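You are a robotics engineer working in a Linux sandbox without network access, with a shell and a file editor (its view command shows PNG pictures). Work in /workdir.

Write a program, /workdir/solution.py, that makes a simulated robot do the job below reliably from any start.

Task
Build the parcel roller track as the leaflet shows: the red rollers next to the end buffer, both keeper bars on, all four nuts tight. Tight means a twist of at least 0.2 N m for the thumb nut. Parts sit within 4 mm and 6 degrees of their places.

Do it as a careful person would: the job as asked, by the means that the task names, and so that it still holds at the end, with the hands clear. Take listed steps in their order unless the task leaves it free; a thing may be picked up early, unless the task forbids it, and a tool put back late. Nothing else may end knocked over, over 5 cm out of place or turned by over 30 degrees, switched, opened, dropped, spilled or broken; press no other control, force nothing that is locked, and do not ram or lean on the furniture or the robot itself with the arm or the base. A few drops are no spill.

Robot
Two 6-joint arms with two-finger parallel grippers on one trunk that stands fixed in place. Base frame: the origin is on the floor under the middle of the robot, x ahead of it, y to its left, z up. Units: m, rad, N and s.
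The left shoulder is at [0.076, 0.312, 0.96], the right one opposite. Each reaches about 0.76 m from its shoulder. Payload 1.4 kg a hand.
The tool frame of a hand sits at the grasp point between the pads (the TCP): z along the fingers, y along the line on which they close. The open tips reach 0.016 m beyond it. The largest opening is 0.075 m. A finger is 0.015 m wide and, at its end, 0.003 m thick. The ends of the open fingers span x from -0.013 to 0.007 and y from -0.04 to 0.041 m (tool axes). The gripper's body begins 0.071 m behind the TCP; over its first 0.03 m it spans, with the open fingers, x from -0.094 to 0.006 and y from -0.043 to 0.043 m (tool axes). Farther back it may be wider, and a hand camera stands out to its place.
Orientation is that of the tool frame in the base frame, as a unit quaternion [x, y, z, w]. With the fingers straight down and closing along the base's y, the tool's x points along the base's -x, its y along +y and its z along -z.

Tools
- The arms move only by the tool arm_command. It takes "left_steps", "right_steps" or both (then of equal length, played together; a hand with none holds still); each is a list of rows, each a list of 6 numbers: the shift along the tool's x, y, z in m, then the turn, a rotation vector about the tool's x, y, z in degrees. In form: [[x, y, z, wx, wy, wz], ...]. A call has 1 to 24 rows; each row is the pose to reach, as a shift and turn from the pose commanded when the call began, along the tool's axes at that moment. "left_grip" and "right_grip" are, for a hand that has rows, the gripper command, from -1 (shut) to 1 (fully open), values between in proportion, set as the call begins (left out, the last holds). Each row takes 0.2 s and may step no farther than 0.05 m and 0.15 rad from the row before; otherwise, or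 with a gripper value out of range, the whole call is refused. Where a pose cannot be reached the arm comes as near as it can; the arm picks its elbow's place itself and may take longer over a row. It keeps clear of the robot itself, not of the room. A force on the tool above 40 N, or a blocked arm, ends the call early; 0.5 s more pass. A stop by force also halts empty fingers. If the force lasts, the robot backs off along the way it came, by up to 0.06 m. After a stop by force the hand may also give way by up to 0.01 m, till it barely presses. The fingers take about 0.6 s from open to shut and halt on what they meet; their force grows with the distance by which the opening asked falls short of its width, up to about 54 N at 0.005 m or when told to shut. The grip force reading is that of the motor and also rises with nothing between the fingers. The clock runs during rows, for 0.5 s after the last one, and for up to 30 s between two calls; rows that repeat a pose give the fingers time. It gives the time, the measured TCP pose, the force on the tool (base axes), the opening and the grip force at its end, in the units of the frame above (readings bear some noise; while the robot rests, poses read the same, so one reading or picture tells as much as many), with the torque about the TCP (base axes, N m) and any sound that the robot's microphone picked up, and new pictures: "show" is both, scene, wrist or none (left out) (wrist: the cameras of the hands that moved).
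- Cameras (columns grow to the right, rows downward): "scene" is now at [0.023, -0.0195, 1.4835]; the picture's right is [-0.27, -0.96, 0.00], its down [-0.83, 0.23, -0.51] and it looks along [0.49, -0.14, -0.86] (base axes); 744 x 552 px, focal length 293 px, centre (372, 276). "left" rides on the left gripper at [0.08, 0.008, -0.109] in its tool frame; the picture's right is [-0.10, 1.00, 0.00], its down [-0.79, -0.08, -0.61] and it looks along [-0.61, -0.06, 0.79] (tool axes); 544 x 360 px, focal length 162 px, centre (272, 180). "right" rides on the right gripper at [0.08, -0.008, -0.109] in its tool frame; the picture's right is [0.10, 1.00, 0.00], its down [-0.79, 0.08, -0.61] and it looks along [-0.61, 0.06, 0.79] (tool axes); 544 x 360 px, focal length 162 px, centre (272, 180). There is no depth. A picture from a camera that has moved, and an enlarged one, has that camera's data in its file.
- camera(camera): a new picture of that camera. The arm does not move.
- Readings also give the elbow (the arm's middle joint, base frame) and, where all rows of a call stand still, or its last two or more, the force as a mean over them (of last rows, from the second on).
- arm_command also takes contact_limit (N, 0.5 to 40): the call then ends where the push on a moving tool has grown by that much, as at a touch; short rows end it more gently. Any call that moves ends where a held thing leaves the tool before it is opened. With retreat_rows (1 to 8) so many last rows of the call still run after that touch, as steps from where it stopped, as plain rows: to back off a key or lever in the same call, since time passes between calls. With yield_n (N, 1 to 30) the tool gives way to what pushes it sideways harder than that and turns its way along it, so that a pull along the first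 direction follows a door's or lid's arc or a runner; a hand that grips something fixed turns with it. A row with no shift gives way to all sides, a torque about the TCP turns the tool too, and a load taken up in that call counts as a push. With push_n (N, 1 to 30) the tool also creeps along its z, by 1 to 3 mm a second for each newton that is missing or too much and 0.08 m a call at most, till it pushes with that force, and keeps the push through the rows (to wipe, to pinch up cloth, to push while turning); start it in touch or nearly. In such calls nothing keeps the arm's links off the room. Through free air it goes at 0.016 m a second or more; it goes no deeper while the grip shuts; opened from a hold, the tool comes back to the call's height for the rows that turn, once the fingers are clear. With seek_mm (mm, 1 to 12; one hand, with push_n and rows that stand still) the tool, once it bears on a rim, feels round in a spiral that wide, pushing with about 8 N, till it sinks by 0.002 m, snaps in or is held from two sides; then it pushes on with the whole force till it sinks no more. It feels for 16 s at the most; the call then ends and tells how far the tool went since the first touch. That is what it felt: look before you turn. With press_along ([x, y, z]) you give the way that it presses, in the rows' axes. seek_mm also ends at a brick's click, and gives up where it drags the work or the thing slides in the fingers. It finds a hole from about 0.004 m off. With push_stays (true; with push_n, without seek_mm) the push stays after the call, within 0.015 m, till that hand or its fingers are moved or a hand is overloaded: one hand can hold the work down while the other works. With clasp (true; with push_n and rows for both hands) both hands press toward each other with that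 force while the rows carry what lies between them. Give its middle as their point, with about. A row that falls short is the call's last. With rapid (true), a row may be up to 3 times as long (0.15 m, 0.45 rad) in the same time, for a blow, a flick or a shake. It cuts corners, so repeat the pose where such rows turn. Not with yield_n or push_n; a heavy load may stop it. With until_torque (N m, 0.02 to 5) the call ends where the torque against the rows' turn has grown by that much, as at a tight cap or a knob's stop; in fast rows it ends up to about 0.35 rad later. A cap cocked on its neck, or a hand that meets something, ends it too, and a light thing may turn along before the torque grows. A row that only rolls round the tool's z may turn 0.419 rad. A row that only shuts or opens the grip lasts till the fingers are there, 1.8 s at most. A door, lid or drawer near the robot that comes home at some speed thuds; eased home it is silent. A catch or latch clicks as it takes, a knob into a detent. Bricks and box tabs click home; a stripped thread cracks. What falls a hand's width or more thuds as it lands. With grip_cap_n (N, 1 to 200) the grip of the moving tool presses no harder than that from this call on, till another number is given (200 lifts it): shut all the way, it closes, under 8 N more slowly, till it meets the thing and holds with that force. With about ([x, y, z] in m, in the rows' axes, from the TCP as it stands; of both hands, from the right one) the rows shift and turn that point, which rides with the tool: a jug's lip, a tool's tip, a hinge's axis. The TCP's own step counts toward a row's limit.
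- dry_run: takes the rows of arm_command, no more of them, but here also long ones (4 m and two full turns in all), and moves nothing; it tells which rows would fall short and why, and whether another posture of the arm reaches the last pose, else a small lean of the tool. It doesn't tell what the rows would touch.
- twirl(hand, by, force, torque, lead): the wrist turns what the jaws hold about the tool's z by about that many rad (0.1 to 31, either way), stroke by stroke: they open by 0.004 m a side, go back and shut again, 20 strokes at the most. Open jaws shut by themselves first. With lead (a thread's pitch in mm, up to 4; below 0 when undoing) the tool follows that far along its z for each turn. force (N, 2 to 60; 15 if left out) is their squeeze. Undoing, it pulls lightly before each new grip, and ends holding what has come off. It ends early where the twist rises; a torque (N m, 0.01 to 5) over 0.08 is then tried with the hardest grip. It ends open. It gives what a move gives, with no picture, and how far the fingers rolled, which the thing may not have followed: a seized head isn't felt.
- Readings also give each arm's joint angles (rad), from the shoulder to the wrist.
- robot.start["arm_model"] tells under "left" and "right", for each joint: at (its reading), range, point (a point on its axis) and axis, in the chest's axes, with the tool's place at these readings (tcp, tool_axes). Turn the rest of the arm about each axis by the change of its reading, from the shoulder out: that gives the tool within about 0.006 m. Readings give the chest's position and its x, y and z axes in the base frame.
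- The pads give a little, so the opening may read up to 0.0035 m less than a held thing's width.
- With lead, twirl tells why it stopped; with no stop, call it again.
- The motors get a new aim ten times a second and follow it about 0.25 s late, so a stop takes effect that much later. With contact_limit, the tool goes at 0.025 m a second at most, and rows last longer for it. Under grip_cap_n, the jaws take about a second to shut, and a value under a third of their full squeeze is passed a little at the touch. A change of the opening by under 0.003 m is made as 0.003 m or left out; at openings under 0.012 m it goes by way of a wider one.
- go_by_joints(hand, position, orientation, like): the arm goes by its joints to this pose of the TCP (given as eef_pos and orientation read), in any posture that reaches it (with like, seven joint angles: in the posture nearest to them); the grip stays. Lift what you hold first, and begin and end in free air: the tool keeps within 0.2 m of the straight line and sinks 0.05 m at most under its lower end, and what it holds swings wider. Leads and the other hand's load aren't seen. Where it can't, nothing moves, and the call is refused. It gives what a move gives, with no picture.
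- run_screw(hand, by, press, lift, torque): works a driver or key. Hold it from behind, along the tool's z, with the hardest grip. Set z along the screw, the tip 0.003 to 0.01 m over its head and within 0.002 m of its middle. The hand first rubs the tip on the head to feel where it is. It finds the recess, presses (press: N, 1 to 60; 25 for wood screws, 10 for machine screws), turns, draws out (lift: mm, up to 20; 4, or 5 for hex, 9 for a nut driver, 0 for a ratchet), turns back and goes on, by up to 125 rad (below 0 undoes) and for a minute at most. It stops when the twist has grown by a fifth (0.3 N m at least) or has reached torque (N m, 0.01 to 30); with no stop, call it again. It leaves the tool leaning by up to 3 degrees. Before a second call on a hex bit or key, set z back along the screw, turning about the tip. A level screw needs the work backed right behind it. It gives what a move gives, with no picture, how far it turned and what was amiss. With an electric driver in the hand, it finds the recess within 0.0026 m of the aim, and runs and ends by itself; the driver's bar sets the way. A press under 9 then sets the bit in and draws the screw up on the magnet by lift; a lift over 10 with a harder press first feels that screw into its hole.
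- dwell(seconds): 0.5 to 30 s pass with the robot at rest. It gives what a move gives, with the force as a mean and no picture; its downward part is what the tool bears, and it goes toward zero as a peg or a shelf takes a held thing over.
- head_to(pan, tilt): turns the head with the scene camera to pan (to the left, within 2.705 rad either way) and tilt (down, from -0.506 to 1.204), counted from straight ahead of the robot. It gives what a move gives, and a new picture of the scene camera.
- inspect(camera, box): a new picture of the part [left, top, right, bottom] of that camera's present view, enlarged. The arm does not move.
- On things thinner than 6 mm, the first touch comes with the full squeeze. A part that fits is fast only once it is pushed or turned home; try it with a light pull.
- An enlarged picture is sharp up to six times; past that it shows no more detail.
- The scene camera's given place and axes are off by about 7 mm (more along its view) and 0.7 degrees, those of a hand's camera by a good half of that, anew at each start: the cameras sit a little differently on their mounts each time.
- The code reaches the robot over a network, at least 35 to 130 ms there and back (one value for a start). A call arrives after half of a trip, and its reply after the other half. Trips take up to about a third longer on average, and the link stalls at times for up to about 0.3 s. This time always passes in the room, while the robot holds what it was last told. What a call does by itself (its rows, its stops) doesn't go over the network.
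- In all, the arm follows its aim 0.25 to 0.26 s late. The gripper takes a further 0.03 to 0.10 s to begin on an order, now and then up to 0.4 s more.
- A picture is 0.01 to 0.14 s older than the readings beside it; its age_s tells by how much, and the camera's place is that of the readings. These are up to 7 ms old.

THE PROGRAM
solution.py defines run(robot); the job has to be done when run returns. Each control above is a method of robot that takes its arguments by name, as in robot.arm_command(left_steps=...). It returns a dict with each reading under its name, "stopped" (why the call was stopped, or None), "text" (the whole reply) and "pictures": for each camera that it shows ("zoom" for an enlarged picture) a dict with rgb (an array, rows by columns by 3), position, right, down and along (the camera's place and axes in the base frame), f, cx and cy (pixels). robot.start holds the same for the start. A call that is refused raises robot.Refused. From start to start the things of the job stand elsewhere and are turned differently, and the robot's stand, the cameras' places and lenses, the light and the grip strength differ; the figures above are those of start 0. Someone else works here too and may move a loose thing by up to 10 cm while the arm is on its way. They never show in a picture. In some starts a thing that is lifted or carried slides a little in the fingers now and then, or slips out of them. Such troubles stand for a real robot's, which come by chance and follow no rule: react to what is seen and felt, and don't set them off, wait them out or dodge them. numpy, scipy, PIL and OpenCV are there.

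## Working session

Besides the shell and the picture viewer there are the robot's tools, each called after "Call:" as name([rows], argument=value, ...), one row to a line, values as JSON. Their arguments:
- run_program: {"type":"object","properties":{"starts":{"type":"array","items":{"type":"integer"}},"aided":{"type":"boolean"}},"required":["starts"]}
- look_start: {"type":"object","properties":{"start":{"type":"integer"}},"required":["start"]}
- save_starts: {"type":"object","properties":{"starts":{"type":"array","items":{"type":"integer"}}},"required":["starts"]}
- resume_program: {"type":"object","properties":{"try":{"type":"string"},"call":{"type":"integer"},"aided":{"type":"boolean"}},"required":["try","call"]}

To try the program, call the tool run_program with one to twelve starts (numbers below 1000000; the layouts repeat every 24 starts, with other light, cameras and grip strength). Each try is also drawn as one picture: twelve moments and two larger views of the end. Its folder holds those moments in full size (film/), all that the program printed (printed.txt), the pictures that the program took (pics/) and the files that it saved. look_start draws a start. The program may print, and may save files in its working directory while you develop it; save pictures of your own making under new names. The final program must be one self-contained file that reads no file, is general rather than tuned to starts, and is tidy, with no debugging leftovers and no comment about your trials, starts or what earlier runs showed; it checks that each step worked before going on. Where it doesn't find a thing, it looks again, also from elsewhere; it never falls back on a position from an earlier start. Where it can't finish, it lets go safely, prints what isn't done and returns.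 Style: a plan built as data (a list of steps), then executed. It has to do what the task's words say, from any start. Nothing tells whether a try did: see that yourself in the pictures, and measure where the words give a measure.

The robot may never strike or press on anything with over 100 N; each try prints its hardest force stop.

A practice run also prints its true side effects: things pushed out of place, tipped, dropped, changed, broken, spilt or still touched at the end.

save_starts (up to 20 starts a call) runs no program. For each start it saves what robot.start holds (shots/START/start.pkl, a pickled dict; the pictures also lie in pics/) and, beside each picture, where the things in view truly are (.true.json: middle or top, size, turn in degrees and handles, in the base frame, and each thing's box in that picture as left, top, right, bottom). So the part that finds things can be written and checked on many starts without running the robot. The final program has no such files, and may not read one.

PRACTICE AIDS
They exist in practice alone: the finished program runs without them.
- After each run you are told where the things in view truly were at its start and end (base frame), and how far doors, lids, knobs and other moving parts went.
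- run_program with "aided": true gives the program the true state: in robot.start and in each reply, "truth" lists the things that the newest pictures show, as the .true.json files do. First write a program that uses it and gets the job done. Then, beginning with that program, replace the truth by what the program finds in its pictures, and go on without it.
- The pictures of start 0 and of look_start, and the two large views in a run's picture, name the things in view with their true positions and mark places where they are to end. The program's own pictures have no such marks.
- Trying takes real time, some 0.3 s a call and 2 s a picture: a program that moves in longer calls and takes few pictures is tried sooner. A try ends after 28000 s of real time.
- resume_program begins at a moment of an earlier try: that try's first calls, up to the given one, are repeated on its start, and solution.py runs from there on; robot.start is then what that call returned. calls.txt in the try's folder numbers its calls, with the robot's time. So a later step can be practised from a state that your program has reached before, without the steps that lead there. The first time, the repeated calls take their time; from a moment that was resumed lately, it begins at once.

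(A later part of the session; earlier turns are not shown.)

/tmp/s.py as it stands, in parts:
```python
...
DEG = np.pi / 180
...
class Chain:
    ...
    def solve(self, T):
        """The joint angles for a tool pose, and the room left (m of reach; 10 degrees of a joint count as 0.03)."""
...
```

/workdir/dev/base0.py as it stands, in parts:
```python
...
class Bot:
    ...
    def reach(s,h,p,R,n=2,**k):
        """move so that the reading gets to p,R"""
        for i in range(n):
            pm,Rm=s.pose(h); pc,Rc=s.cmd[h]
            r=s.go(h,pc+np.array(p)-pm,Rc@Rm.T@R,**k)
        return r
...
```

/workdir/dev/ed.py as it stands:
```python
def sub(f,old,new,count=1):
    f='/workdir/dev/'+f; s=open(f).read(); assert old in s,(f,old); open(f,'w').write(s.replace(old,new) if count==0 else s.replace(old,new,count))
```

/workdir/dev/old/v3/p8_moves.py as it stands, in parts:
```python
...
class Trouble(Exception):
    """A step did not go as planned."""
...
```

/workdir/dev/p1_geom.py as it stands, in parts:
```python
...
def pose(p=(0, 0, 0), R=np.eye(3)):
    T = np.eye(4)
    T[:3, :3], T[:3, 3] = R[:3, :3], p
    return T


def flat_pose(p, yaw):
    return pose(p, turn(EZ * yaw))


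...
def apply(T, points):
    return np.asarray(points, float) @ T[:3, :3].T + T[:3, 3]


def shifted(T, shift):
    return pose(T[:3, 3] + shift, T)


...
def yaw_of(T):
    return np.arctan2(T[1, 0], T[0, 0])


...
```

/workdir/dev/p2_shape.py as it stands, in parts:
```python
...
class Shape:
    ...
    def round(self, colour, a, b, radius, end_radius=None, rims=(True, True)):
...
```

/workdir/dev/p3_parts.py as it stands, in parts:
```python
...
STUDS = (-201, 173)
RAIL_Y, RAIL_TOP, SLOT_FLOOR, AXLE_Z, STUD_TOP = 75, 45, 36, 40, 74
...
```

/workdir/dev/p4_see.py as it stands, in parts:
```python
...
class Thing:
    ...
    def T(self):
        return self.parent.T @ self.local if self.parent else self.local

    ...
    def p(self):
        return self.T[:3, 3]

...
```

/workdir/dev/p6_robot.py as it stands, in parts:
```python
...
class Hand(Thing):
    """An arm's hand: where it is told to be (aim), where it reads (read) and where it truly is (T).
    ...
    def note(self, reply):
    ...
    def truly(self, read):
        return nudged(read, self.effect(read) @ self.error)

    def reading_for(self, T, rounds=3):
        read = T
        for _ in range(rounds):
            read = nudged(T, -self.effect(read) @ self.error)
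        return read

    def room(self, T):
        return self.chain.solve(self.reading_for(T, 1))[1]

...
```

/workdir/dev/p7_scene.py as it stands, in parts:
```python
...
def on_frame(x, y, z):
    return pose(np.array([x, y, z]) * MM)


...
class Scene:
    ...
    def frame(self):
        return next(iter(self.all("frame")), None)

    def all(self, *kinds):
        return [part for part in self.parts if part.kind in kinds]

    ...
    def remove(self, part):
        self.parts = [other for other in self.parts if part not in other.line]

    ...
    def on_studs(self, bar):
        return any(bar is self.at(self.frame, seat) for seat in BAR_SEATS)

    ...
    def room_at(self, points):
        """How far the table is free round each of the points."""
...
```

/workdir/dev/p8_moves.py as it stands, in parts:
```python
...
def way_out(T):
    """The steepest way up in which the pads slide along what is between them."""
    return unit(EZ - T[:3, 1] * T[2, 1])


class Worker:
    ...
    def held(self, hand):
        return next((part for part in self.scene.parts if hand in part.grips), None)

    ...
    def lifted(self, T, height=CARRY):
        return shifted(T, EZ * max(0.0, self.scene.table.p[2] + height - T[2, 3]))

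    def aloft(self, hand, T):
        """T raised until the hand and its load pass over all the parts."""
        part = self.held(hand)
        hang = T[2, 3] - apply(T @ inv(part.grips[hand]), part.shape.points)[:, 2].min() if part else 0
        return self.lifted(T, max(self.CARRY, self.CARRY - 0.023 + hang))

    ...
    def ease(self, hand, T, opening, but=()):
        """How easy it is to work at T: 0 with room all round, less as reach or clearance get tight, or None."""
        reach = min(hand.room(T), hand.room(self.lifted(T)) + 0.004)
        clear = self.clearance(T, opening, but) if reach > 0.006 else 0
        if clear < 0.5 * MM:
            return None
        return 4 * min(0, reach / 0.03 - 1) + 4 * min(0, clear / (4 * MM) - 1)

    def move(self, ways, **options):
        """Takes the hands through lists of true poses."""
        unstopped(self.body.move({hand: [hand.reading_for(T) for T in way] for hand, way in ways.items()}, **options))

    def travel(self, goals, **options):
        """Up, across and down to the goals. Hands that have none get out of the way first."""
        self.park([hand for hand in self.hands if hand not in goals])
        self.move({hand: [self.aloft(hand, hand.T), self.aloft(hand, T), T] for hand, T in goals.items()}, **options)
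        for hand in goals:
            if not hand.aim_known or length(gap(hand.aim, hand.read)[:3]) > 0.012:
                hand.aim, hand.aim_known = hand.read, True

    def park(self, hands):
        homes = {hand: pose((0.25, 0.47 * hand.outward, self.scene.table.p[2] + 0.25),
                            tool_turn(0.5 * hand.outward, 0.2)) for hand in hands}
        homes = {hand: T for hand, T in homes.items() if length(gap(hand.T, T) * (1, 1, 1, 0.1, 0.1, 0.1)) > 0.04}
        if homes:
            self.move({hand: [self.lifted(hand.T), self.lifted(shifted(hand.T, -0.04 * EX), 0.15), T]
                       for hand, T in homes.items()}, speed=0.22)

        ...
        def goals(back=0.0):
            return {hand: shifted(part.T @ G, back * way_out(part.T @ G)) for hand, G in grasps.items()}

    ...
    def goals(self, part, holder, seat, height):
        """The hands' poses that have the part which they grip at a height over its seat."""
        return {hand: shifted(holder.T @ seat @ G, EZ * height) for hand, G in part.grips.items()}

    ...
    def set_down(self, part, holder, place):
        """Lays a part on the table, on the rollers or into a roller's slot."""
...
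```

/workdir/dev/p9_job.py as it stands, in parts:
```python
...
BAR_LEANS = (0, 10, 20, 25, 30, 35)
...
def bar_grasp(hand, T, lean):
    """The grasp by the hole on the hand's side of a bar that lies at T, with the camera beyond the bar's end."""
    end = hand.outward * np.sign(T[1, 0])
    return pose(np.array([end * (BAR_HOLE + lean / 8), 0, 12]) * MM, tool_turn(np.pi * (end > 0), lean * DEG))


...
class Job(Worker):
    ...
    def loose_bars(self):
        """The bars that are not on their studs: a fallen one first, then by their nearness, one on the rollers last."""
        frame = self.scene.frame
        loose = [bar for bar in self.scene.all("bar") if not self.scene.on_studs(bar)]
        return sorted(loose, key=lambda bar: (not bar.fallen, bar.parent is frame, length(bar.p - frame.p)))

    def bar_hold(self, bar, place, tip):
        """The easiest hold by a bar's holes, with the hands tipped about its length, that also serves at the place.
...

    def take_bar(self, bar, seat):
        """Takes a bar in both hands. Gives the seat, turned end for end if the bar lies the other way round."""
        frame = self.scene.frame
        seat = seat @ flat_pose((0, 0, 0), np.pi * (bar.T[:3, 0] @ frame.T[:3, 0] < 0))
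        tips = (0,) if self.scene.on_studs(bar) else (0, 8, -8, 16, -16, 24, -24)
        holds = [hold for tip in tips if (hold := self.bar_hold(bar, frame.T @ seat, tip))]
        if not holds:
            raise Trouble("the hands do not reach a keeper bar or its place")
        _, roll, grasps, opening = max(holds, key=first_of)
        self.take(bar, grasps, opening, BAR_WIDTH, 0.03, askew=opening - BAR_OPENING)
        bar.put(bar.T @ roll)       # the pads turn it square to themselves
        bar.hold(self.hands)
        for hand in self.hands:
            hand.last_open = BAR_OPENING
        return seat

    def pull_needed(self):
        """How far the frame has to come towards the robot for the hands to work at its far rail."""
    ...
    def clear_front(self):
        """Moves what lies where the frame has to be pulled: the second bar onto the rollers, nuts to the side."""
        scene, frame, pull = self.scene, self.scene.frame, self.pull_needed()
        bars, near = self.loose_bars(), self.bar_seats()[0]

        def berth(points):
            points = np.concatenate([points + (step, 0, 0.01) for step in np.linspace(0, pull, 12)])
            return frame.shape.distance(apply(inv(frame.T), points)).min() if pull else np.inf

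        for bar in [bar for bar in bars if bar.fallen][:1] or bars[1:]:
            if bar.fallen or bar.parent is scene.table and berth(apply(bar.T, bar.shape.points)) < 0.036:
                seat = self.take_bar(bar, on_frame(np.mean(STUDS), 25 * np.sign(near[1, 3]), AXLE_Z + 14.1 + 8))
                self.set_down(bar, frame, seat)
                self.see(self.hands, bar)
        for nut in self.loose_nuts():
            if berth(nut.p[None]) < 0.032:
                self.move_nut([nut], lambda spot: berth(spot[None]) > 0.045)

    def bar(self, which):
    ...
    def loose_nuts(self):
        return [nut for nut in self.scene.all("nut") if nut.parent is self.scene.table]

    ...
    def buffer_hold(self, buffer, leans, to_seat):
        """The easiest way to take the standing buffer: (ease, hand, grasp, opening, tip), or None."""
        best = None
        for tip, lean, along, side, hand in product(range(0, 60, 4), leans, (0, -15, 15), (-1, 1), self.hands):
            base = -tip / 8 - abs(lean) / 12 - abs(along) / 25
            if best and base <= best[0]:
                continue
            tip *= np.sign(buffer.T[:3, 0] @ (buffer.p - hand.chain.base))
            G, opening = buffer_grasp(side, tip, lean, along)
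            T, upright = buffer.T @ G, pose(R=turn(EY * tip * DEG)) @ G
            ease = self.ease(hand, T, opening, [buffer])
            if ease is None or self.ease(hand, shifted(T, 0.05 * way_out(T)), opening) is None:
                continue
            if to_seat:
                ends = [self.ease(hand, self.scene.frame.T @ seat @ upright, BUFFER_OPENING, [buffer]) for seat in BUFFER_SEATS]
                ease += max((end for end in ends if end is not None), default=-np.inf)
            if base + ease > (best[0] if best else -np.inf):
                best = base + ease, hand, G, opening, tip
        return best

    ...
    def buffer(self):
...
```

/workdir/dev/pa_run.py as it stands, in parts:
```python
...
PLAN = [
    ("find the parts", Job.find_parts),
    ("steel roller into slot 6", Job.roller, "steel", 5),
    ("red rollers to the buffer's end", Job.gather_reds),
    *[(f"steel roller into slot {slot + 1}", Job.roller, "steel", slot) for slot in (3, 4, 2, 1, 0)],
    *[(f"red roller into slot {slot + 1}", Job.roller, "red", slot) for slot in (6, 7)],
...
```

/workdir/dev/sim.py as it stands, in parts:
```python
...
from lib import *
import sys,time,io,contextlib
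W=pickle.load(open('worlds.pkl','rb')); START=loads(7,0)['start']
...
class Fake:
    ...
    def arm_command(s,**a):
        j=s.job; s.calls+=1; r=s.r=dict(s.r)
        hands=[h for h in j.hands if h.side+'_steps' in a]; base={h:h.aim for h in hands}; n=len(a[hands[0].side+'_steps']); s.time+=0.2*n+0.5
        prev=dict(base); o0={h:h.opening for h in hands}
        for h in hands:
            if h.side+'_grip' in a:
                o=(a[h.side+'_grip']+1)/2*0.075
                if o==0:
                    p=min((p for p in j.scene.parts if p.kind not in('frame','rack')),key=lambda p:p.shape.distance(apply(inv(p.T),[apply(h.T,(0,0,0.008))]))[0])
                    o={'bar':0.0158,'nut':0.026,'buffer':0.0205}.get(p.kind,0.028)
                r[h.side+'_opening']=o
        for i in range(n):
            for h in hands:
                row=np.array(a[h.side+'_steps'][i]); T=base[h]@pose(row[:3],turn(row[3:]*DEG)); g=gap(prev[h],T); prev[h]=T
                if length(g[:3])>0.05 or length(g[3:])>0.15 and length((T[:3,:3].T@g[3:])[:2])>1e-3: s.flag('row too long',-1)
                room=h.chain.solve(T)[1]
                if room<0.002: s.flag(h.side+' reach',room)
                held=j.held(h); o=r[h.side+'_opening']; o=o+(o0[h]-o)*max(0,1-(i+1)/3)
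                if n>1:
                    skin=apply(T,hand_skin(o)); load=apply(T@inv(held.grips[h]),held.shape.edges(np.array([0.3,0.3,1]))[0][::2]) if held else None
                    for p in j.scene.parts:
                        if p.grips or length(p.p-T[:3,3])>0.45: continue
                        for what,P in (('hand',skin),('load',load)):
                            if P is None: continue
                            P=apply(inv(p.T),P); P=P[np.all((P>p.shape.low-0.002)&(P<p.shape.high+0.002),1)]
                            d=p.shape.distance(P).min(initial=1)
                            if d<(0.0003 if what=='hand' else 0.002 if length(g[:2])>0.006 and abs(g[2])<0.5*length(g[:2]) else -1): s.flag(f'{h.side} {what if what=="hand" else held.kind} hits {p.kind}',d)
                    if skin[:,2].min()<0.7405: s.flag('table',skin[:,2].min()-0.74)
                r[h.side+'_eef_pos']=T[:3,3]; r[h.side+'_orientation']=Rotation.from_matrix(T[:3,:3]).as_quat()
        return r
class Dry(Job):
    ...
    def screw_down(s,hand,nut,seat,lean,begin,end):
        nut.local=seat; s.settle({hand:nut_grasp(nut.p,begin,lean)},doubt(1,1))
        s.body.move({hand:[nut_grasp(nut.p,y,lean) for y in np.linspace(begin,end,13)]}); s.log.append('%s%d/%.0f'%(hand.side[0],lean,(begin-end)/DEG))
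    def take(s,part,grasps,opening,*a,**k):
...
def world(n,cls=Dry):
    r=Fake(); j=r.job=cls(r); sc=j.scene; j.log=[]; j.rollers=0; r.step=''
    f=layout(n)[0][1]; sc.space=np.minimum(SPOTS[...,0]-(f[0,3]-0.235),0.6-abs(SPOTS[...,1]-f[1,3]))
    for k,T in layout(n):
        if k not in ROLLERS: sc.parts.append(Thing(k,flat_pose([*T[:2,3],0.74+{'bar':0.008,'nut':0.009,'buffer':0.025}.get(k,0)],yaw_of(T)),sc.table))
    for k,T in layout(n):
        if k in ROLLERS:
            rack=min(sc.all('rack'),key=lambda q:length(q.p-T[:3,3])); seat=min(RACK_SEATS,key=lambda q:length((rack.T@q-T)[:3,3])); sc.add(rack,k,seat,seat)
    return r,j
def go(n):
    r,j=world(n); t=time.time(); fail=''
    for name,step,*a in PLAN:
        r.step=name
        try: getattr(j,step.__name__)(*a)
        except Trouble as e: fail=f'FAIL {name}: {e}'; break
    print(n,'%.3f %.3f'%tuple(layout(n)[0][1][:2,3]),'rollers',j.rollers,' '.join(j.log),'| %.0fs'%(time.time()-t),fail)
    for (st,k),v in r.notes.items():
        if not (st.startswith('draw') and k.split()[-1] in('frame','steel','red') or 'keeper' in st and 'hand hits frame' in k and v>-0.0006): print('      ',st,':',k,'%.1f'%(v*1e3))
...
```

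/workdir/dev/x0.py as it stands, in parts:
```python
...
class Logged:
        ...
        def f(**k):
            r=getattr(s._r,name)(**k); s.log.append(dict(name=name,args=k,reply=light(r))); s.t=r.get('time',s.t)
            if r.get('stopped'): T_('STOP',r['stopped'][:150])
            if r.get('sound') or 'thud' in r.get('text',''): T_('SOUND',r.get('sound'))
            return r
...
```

View /tmp/m.png

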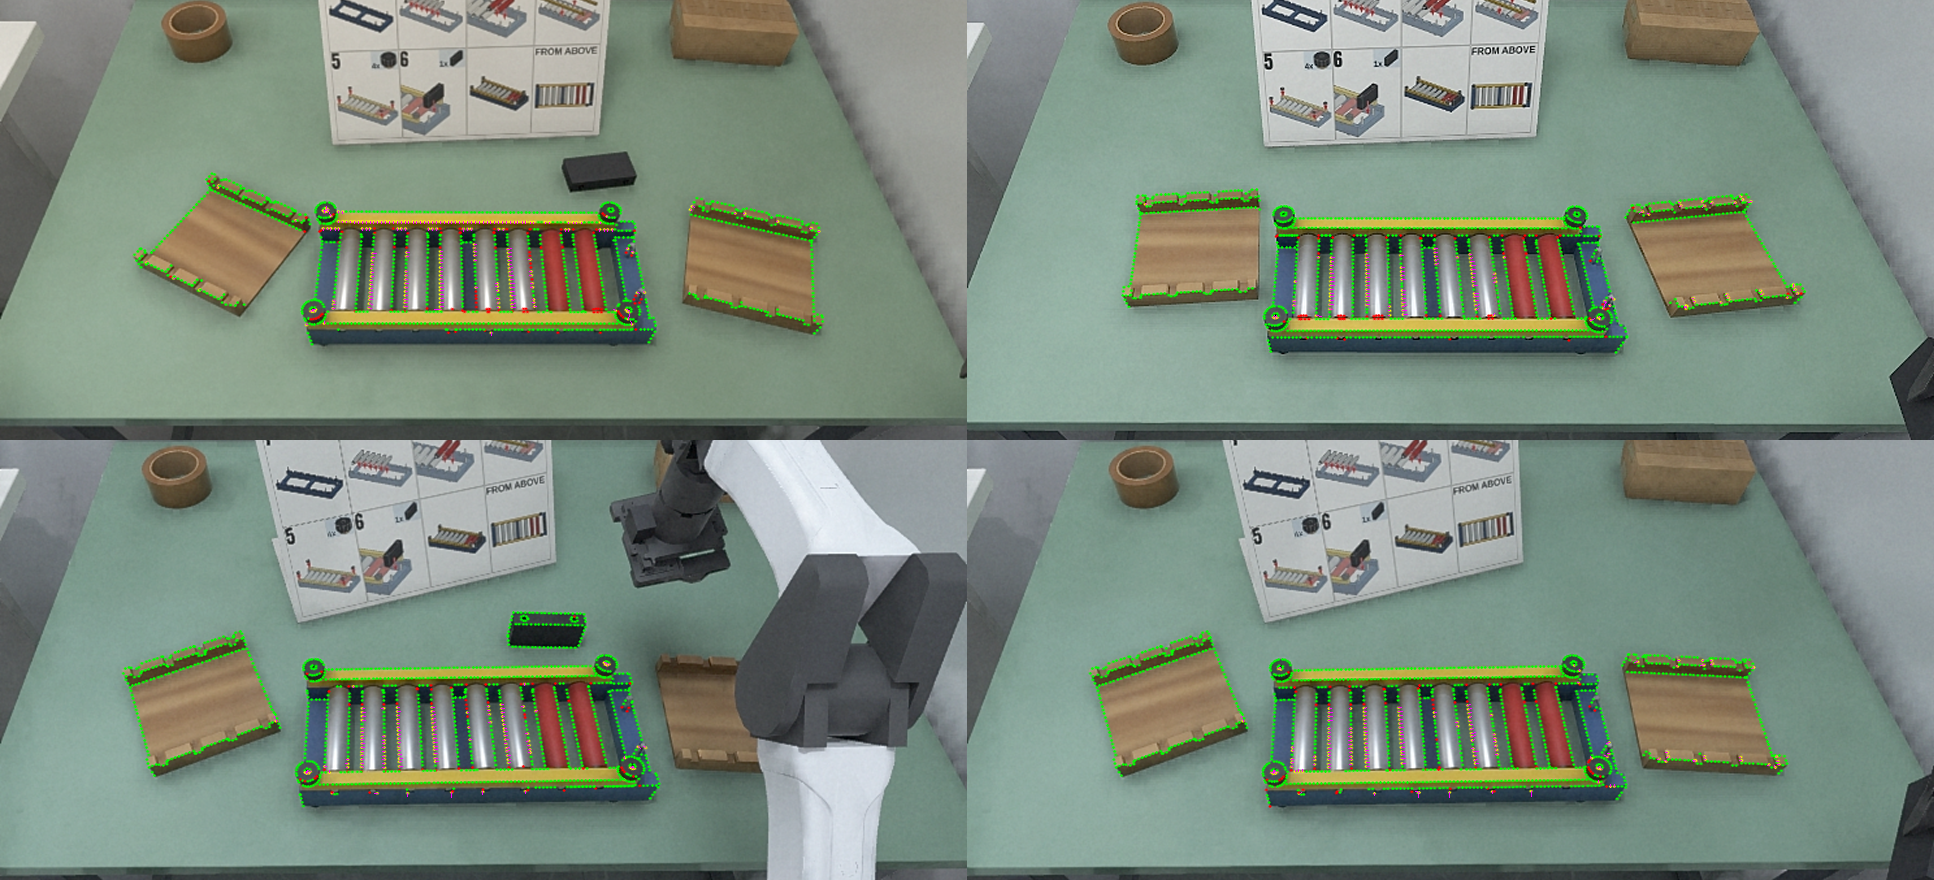

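```bash
cd /workdir/dev; export OMP_NUM_THREADS=1 OPENBLAS_NUM_THREADS=1; timeout 570 python3 reg.py 27:48 27:50 27:54 27:58 2>&1 | cut -c1-220 | tail -50
```

```text
48 384  frame 101/203 (was 100/204) [ -0.0   0.8   0.0   0.0  -0.0  -0.1]
48 551  frame 40/83 (was 41/84) [  0.1   0.2   0.0   0.0   0.0   0.0]
48 613  frame 45/93 (was 46/93) [ -0.5  -0.5  -0.0   0.0   0.0  -0.1]
48 638  frame 53/99 (was 58/115) [ -0.4  -0.4   0.0   0.0  -0.0  -0.0]
27:48 0.54 s a look bar* 0.91>0.90 buffer 0.89>0.89 buffer* 0.95>0.95 frame 0.82>0.82 nut 0.92>0.92 nut* 0.89>0.89 red 0.89>0.88 red* 0.82>0.81 steel 0.80>0.81 steel* 0.80>0.80
50 7  frame 149/337 (was 149/337) [ -0.0  -0.5  -0.0   0.0  -0.0   0.0]
50 48  frame 62/170 (was 62/170) [ -0.4  -0.4  -0.0   0.0  -0.0  -0.2]
50 54  frame 73/180 (was 73/179) [ -0.1  -0.7  -0.0   0.0   0.0   0.1]
50 56  frame 101/209 (was 98/212) [  0.4   1.3   0.0  -0.0  -0.0  -0.2]
50 72  frame 84/179 (was 84/180) [ -0.3   0.1  -0.0   0.0  -0.0   0.0]
50 135  frame 70/158 (was 70/159) [ -0.0  -0.5  -0.0   0.0  -0.0   0.2]
50 149  frame 97/208 (was 101/211) [ -0.2  -0.7  -0.0   0.0  -0.0  -0.1]
50 332  nut 97/209 (was 97/208) [ -0.0  -0.0   0.1  -0.0   0.1  -0.0]
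50 663  frame 45/82 (was 45/81) [  0.0   0.4   0.0  -0.0  -0.0   0.1]
27:50 0.50 s a look bar* 0.91>0.91 buffer* 0.93>0.93 frame 0.80>0.80 nut 0.93>0.94 nut* 0.88>0.88 red 0.92>0.91 red* 0.80>0.80 steel 0.86>0.86 steel* 0.88>0.88
54 487  frame 46/110 (was 44/110) [  0.2   0.5   0.0   0.0   0.0   0.1]
54 504  frame 34/88 (was 34/87) [ -0.1   0.1   0.0   0.0  -0.0   0.0]
54 670  frame 11/35 (was 11/35) [ -1.1  -0.6  -0.0  -0.0  -0.0  -0.1]
54 672  frame 13/34 (was 16/55) [ -0.0  -0.5   0.0  -0.0   0.0   0.1]
54 681  frame 47/96 (was 40/94) [ -0.1  -0.1   0.0  -0.0  -0.0  -0.1]
27:54 0.52 s a look bar* 0.89>0.90 buffer* 0.91>0.92 frame 0.80>0.80 nut 0.94>0.93 nut* 0.89>0.89 red 0.84>0.84 red* 0.78>0.78 steel 0.81>0.81 steel* 0.80>0.79
58 261  nut 0/58 (was 0/58) [  0.0   0.0   0.0   0.0   0.0   0.0]
27:58 0.48 s a look bar* 0.90>0.90 buffer* 0.96>0.96 frame 0.84>0.84 nut 0.91>0.91 nut* 0.91>0.90 red 0.87>0.87 red* 0.86>0.86 steel 0.87>0.87 steel* 0.85>0.84
```

```bash
cd /workdir/dev; export OMP_NUM_THREADS=1 OPENBLAS_NUM_THREADS=1
cat > e_tmp.py <<'EOF'
from ed import sub
sub('sim.py','''    return r,j
def go(n):''','''    rng=np.random.default_rng(1000+n)
    if ERR:
        for h in j.hands:
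            h.error=rng.normal(size=18)*Hand.SPREAD*np.r_[[0.8]*6,[0.4]*6,[0]*6]; h.note(r.r)
    return r,j
ERR=int(os.environ.get('ERR',0)); MOVE=int(os.environ.get('MOVE',0))
def shove(j,rng):
    sc=j.scene; nuts=j.loose_nuts()
    if not nuts: return
    nut=nuts[rng.integers(len(nuts))]; old=nut.local; sc.parts.remove(nut)
    for _ in range(100):
        a=rng.uniform(0,6.283); T=shifted(old,rng.uniform(0.04,0.1)*np.array([np.cos(a),np.sin(a),0]))
        if sc.room_at(apply(sc.table.T,[T[:3,3]]))[0]>0.025: nut.local=T; break
    sc.parts.append(nut); j.log.append('shove(%.2f,%.2f)'%tuple(nut.p[:2]))
def go(n):''')
sub('sim.py','''        r.step=name
''','''        r.step=name
        if MOVE and name==('thumb nut 1 on and tight','clear the table before the frame')[n%3==0]: shove(j,np.random.default_rng(n))
''')
sub('sim.py','import sys,time,io,contextlib','import sys,os,time,io,contextlib')
sub('sim.py','''                room=h.chain.solve(T)[1]
''','''                room=h.chain.solve(T)[1]; read=T; T=h.truly(T)
''')
sub('sim.py','''r[h.side+'_eef_pos']=T[:3,3]; r[h.side+'_orientation']=Rotation.from_matrix(T[:3,:3]).as_quat()''','''r[h.side+'_eef_pos']=read[:3,3]; r[h.side+'_orientation']=Rotation.from_matrix(read[:3,:3]).as_quat()''')
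EOF
python3 e_tmp.py; timeout 570 python3 sim.py "range(12)" 2>&1 | cut -c1-220
```

```text
0 0.544 -0.114 rollers 10 bar 0:-20,0:0 bar 8:0,-8:0 pull 65 bar 0:-20,0:-20 bar 0:-35,0:-20 n l10/180 n r10/180 n l35/135 n r10/180 buffer -32:-0 | 13s 
1 0.533 -0.044 rollers 10 bar 0:0,0:0 bar 0:-20,0:0 pull 45 bar 0:-20,0:-20 bar 0:-35,0:-30 n l10/180 n r10/180 n l35/150 n r20/155 buffer -32:-20 | 12s 
2 0.523 -0.052 rollers 10 bar 0:0,0:0 bar -0:-35,0:-10 pull 40 bar 0:-20,0:-20 bar 0:-35,0:-30 n l10/180 n r10/180 n l35/155 n r10/180 buffer 36:-0 | 12s 
3 0.547 -0.108 rollers 10 bar 0:-20,0:0 bar 0:0,0:0 pull 70 bar 0:-20,0:-20 bar 0:-35,0:-20 n l10/180 n r10/180 n l30/135 n r10/180 buffer -36:-20 | 12s 
4 0.542 -0.133 rollers 10 bar 0:-35,0:0 n bar 0:-35,0:-25 pull 70 bar 0:-20,0:-20 bar 0:-35,0:-20 n l10/180 n r10/180 n l35/130 n r10/180 buffer -28:0 | 12s 
5 0.535 -0.104 rollers 10 bar 0:0,0:0 pull 55 bar 0:-20,0:-20 bar 0:-35,0:0 n l10/180 n r10/180 n l35/145 n r10/180 buffer -28:-0 | 11s 
6 0.544 -0.057 rollers 10 bar 0:-10,0:0 bar 0:0,0:-25 pull 60 bar 0:-20,0:-20 bar 0:-35,0:-25 n l10/180 n r10/180 n l30/145 n r20/165 buffer 44:-0 | 12s 
7 0.543 -0.117 rollers 10 bar 0:-20,0:0 n bar 0:0,0:0 pull 65 bar 0:-20,0:-20 bar 0:-35,0:-20 n l10/180 n r10/180 n l35/135 n r10/180 buffer 40:-0 | 13s 
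8 0.525 -0.169 rollers 9 bar 0:-10,0:0 pull 60 bar 0:-20,0:-20 bar 0:-35,0:0 n l10/180 n r10/180 n l35/120 n r10/180 buffer -20:-0 | 10s 
9 0.544 -0.197 rollers 10 bar 0:-35,0:0 n bar 0:-20,0:0 pull 90 bar 0:-20,0:-20 bar 0:-35,0:-20 n l10/180 n r10/180 n l35/115 n r10/180 buffer 32:0 | 13s 
10 0.539 0.003 rollers 10 bar 0:0,0:0 bar 0:0,0:-25 pull 50 bar 0:-20,0:-20 bar 0:-35,0:-35 n l10/180 n r10/180 n l20/155 n r30/150 buffer 40:-10 | 12s 
11 0.590 -0.051 rollers 10 bar 0:-35,0:-35 n bar 8:-10,-8:0 pull 105 bar 0:-20,0:-20 bar 0:-35,-0:-30 n l10/180 n r10/180 n l30/145 n r20/170 buffer -48:-0 | 13s 
```

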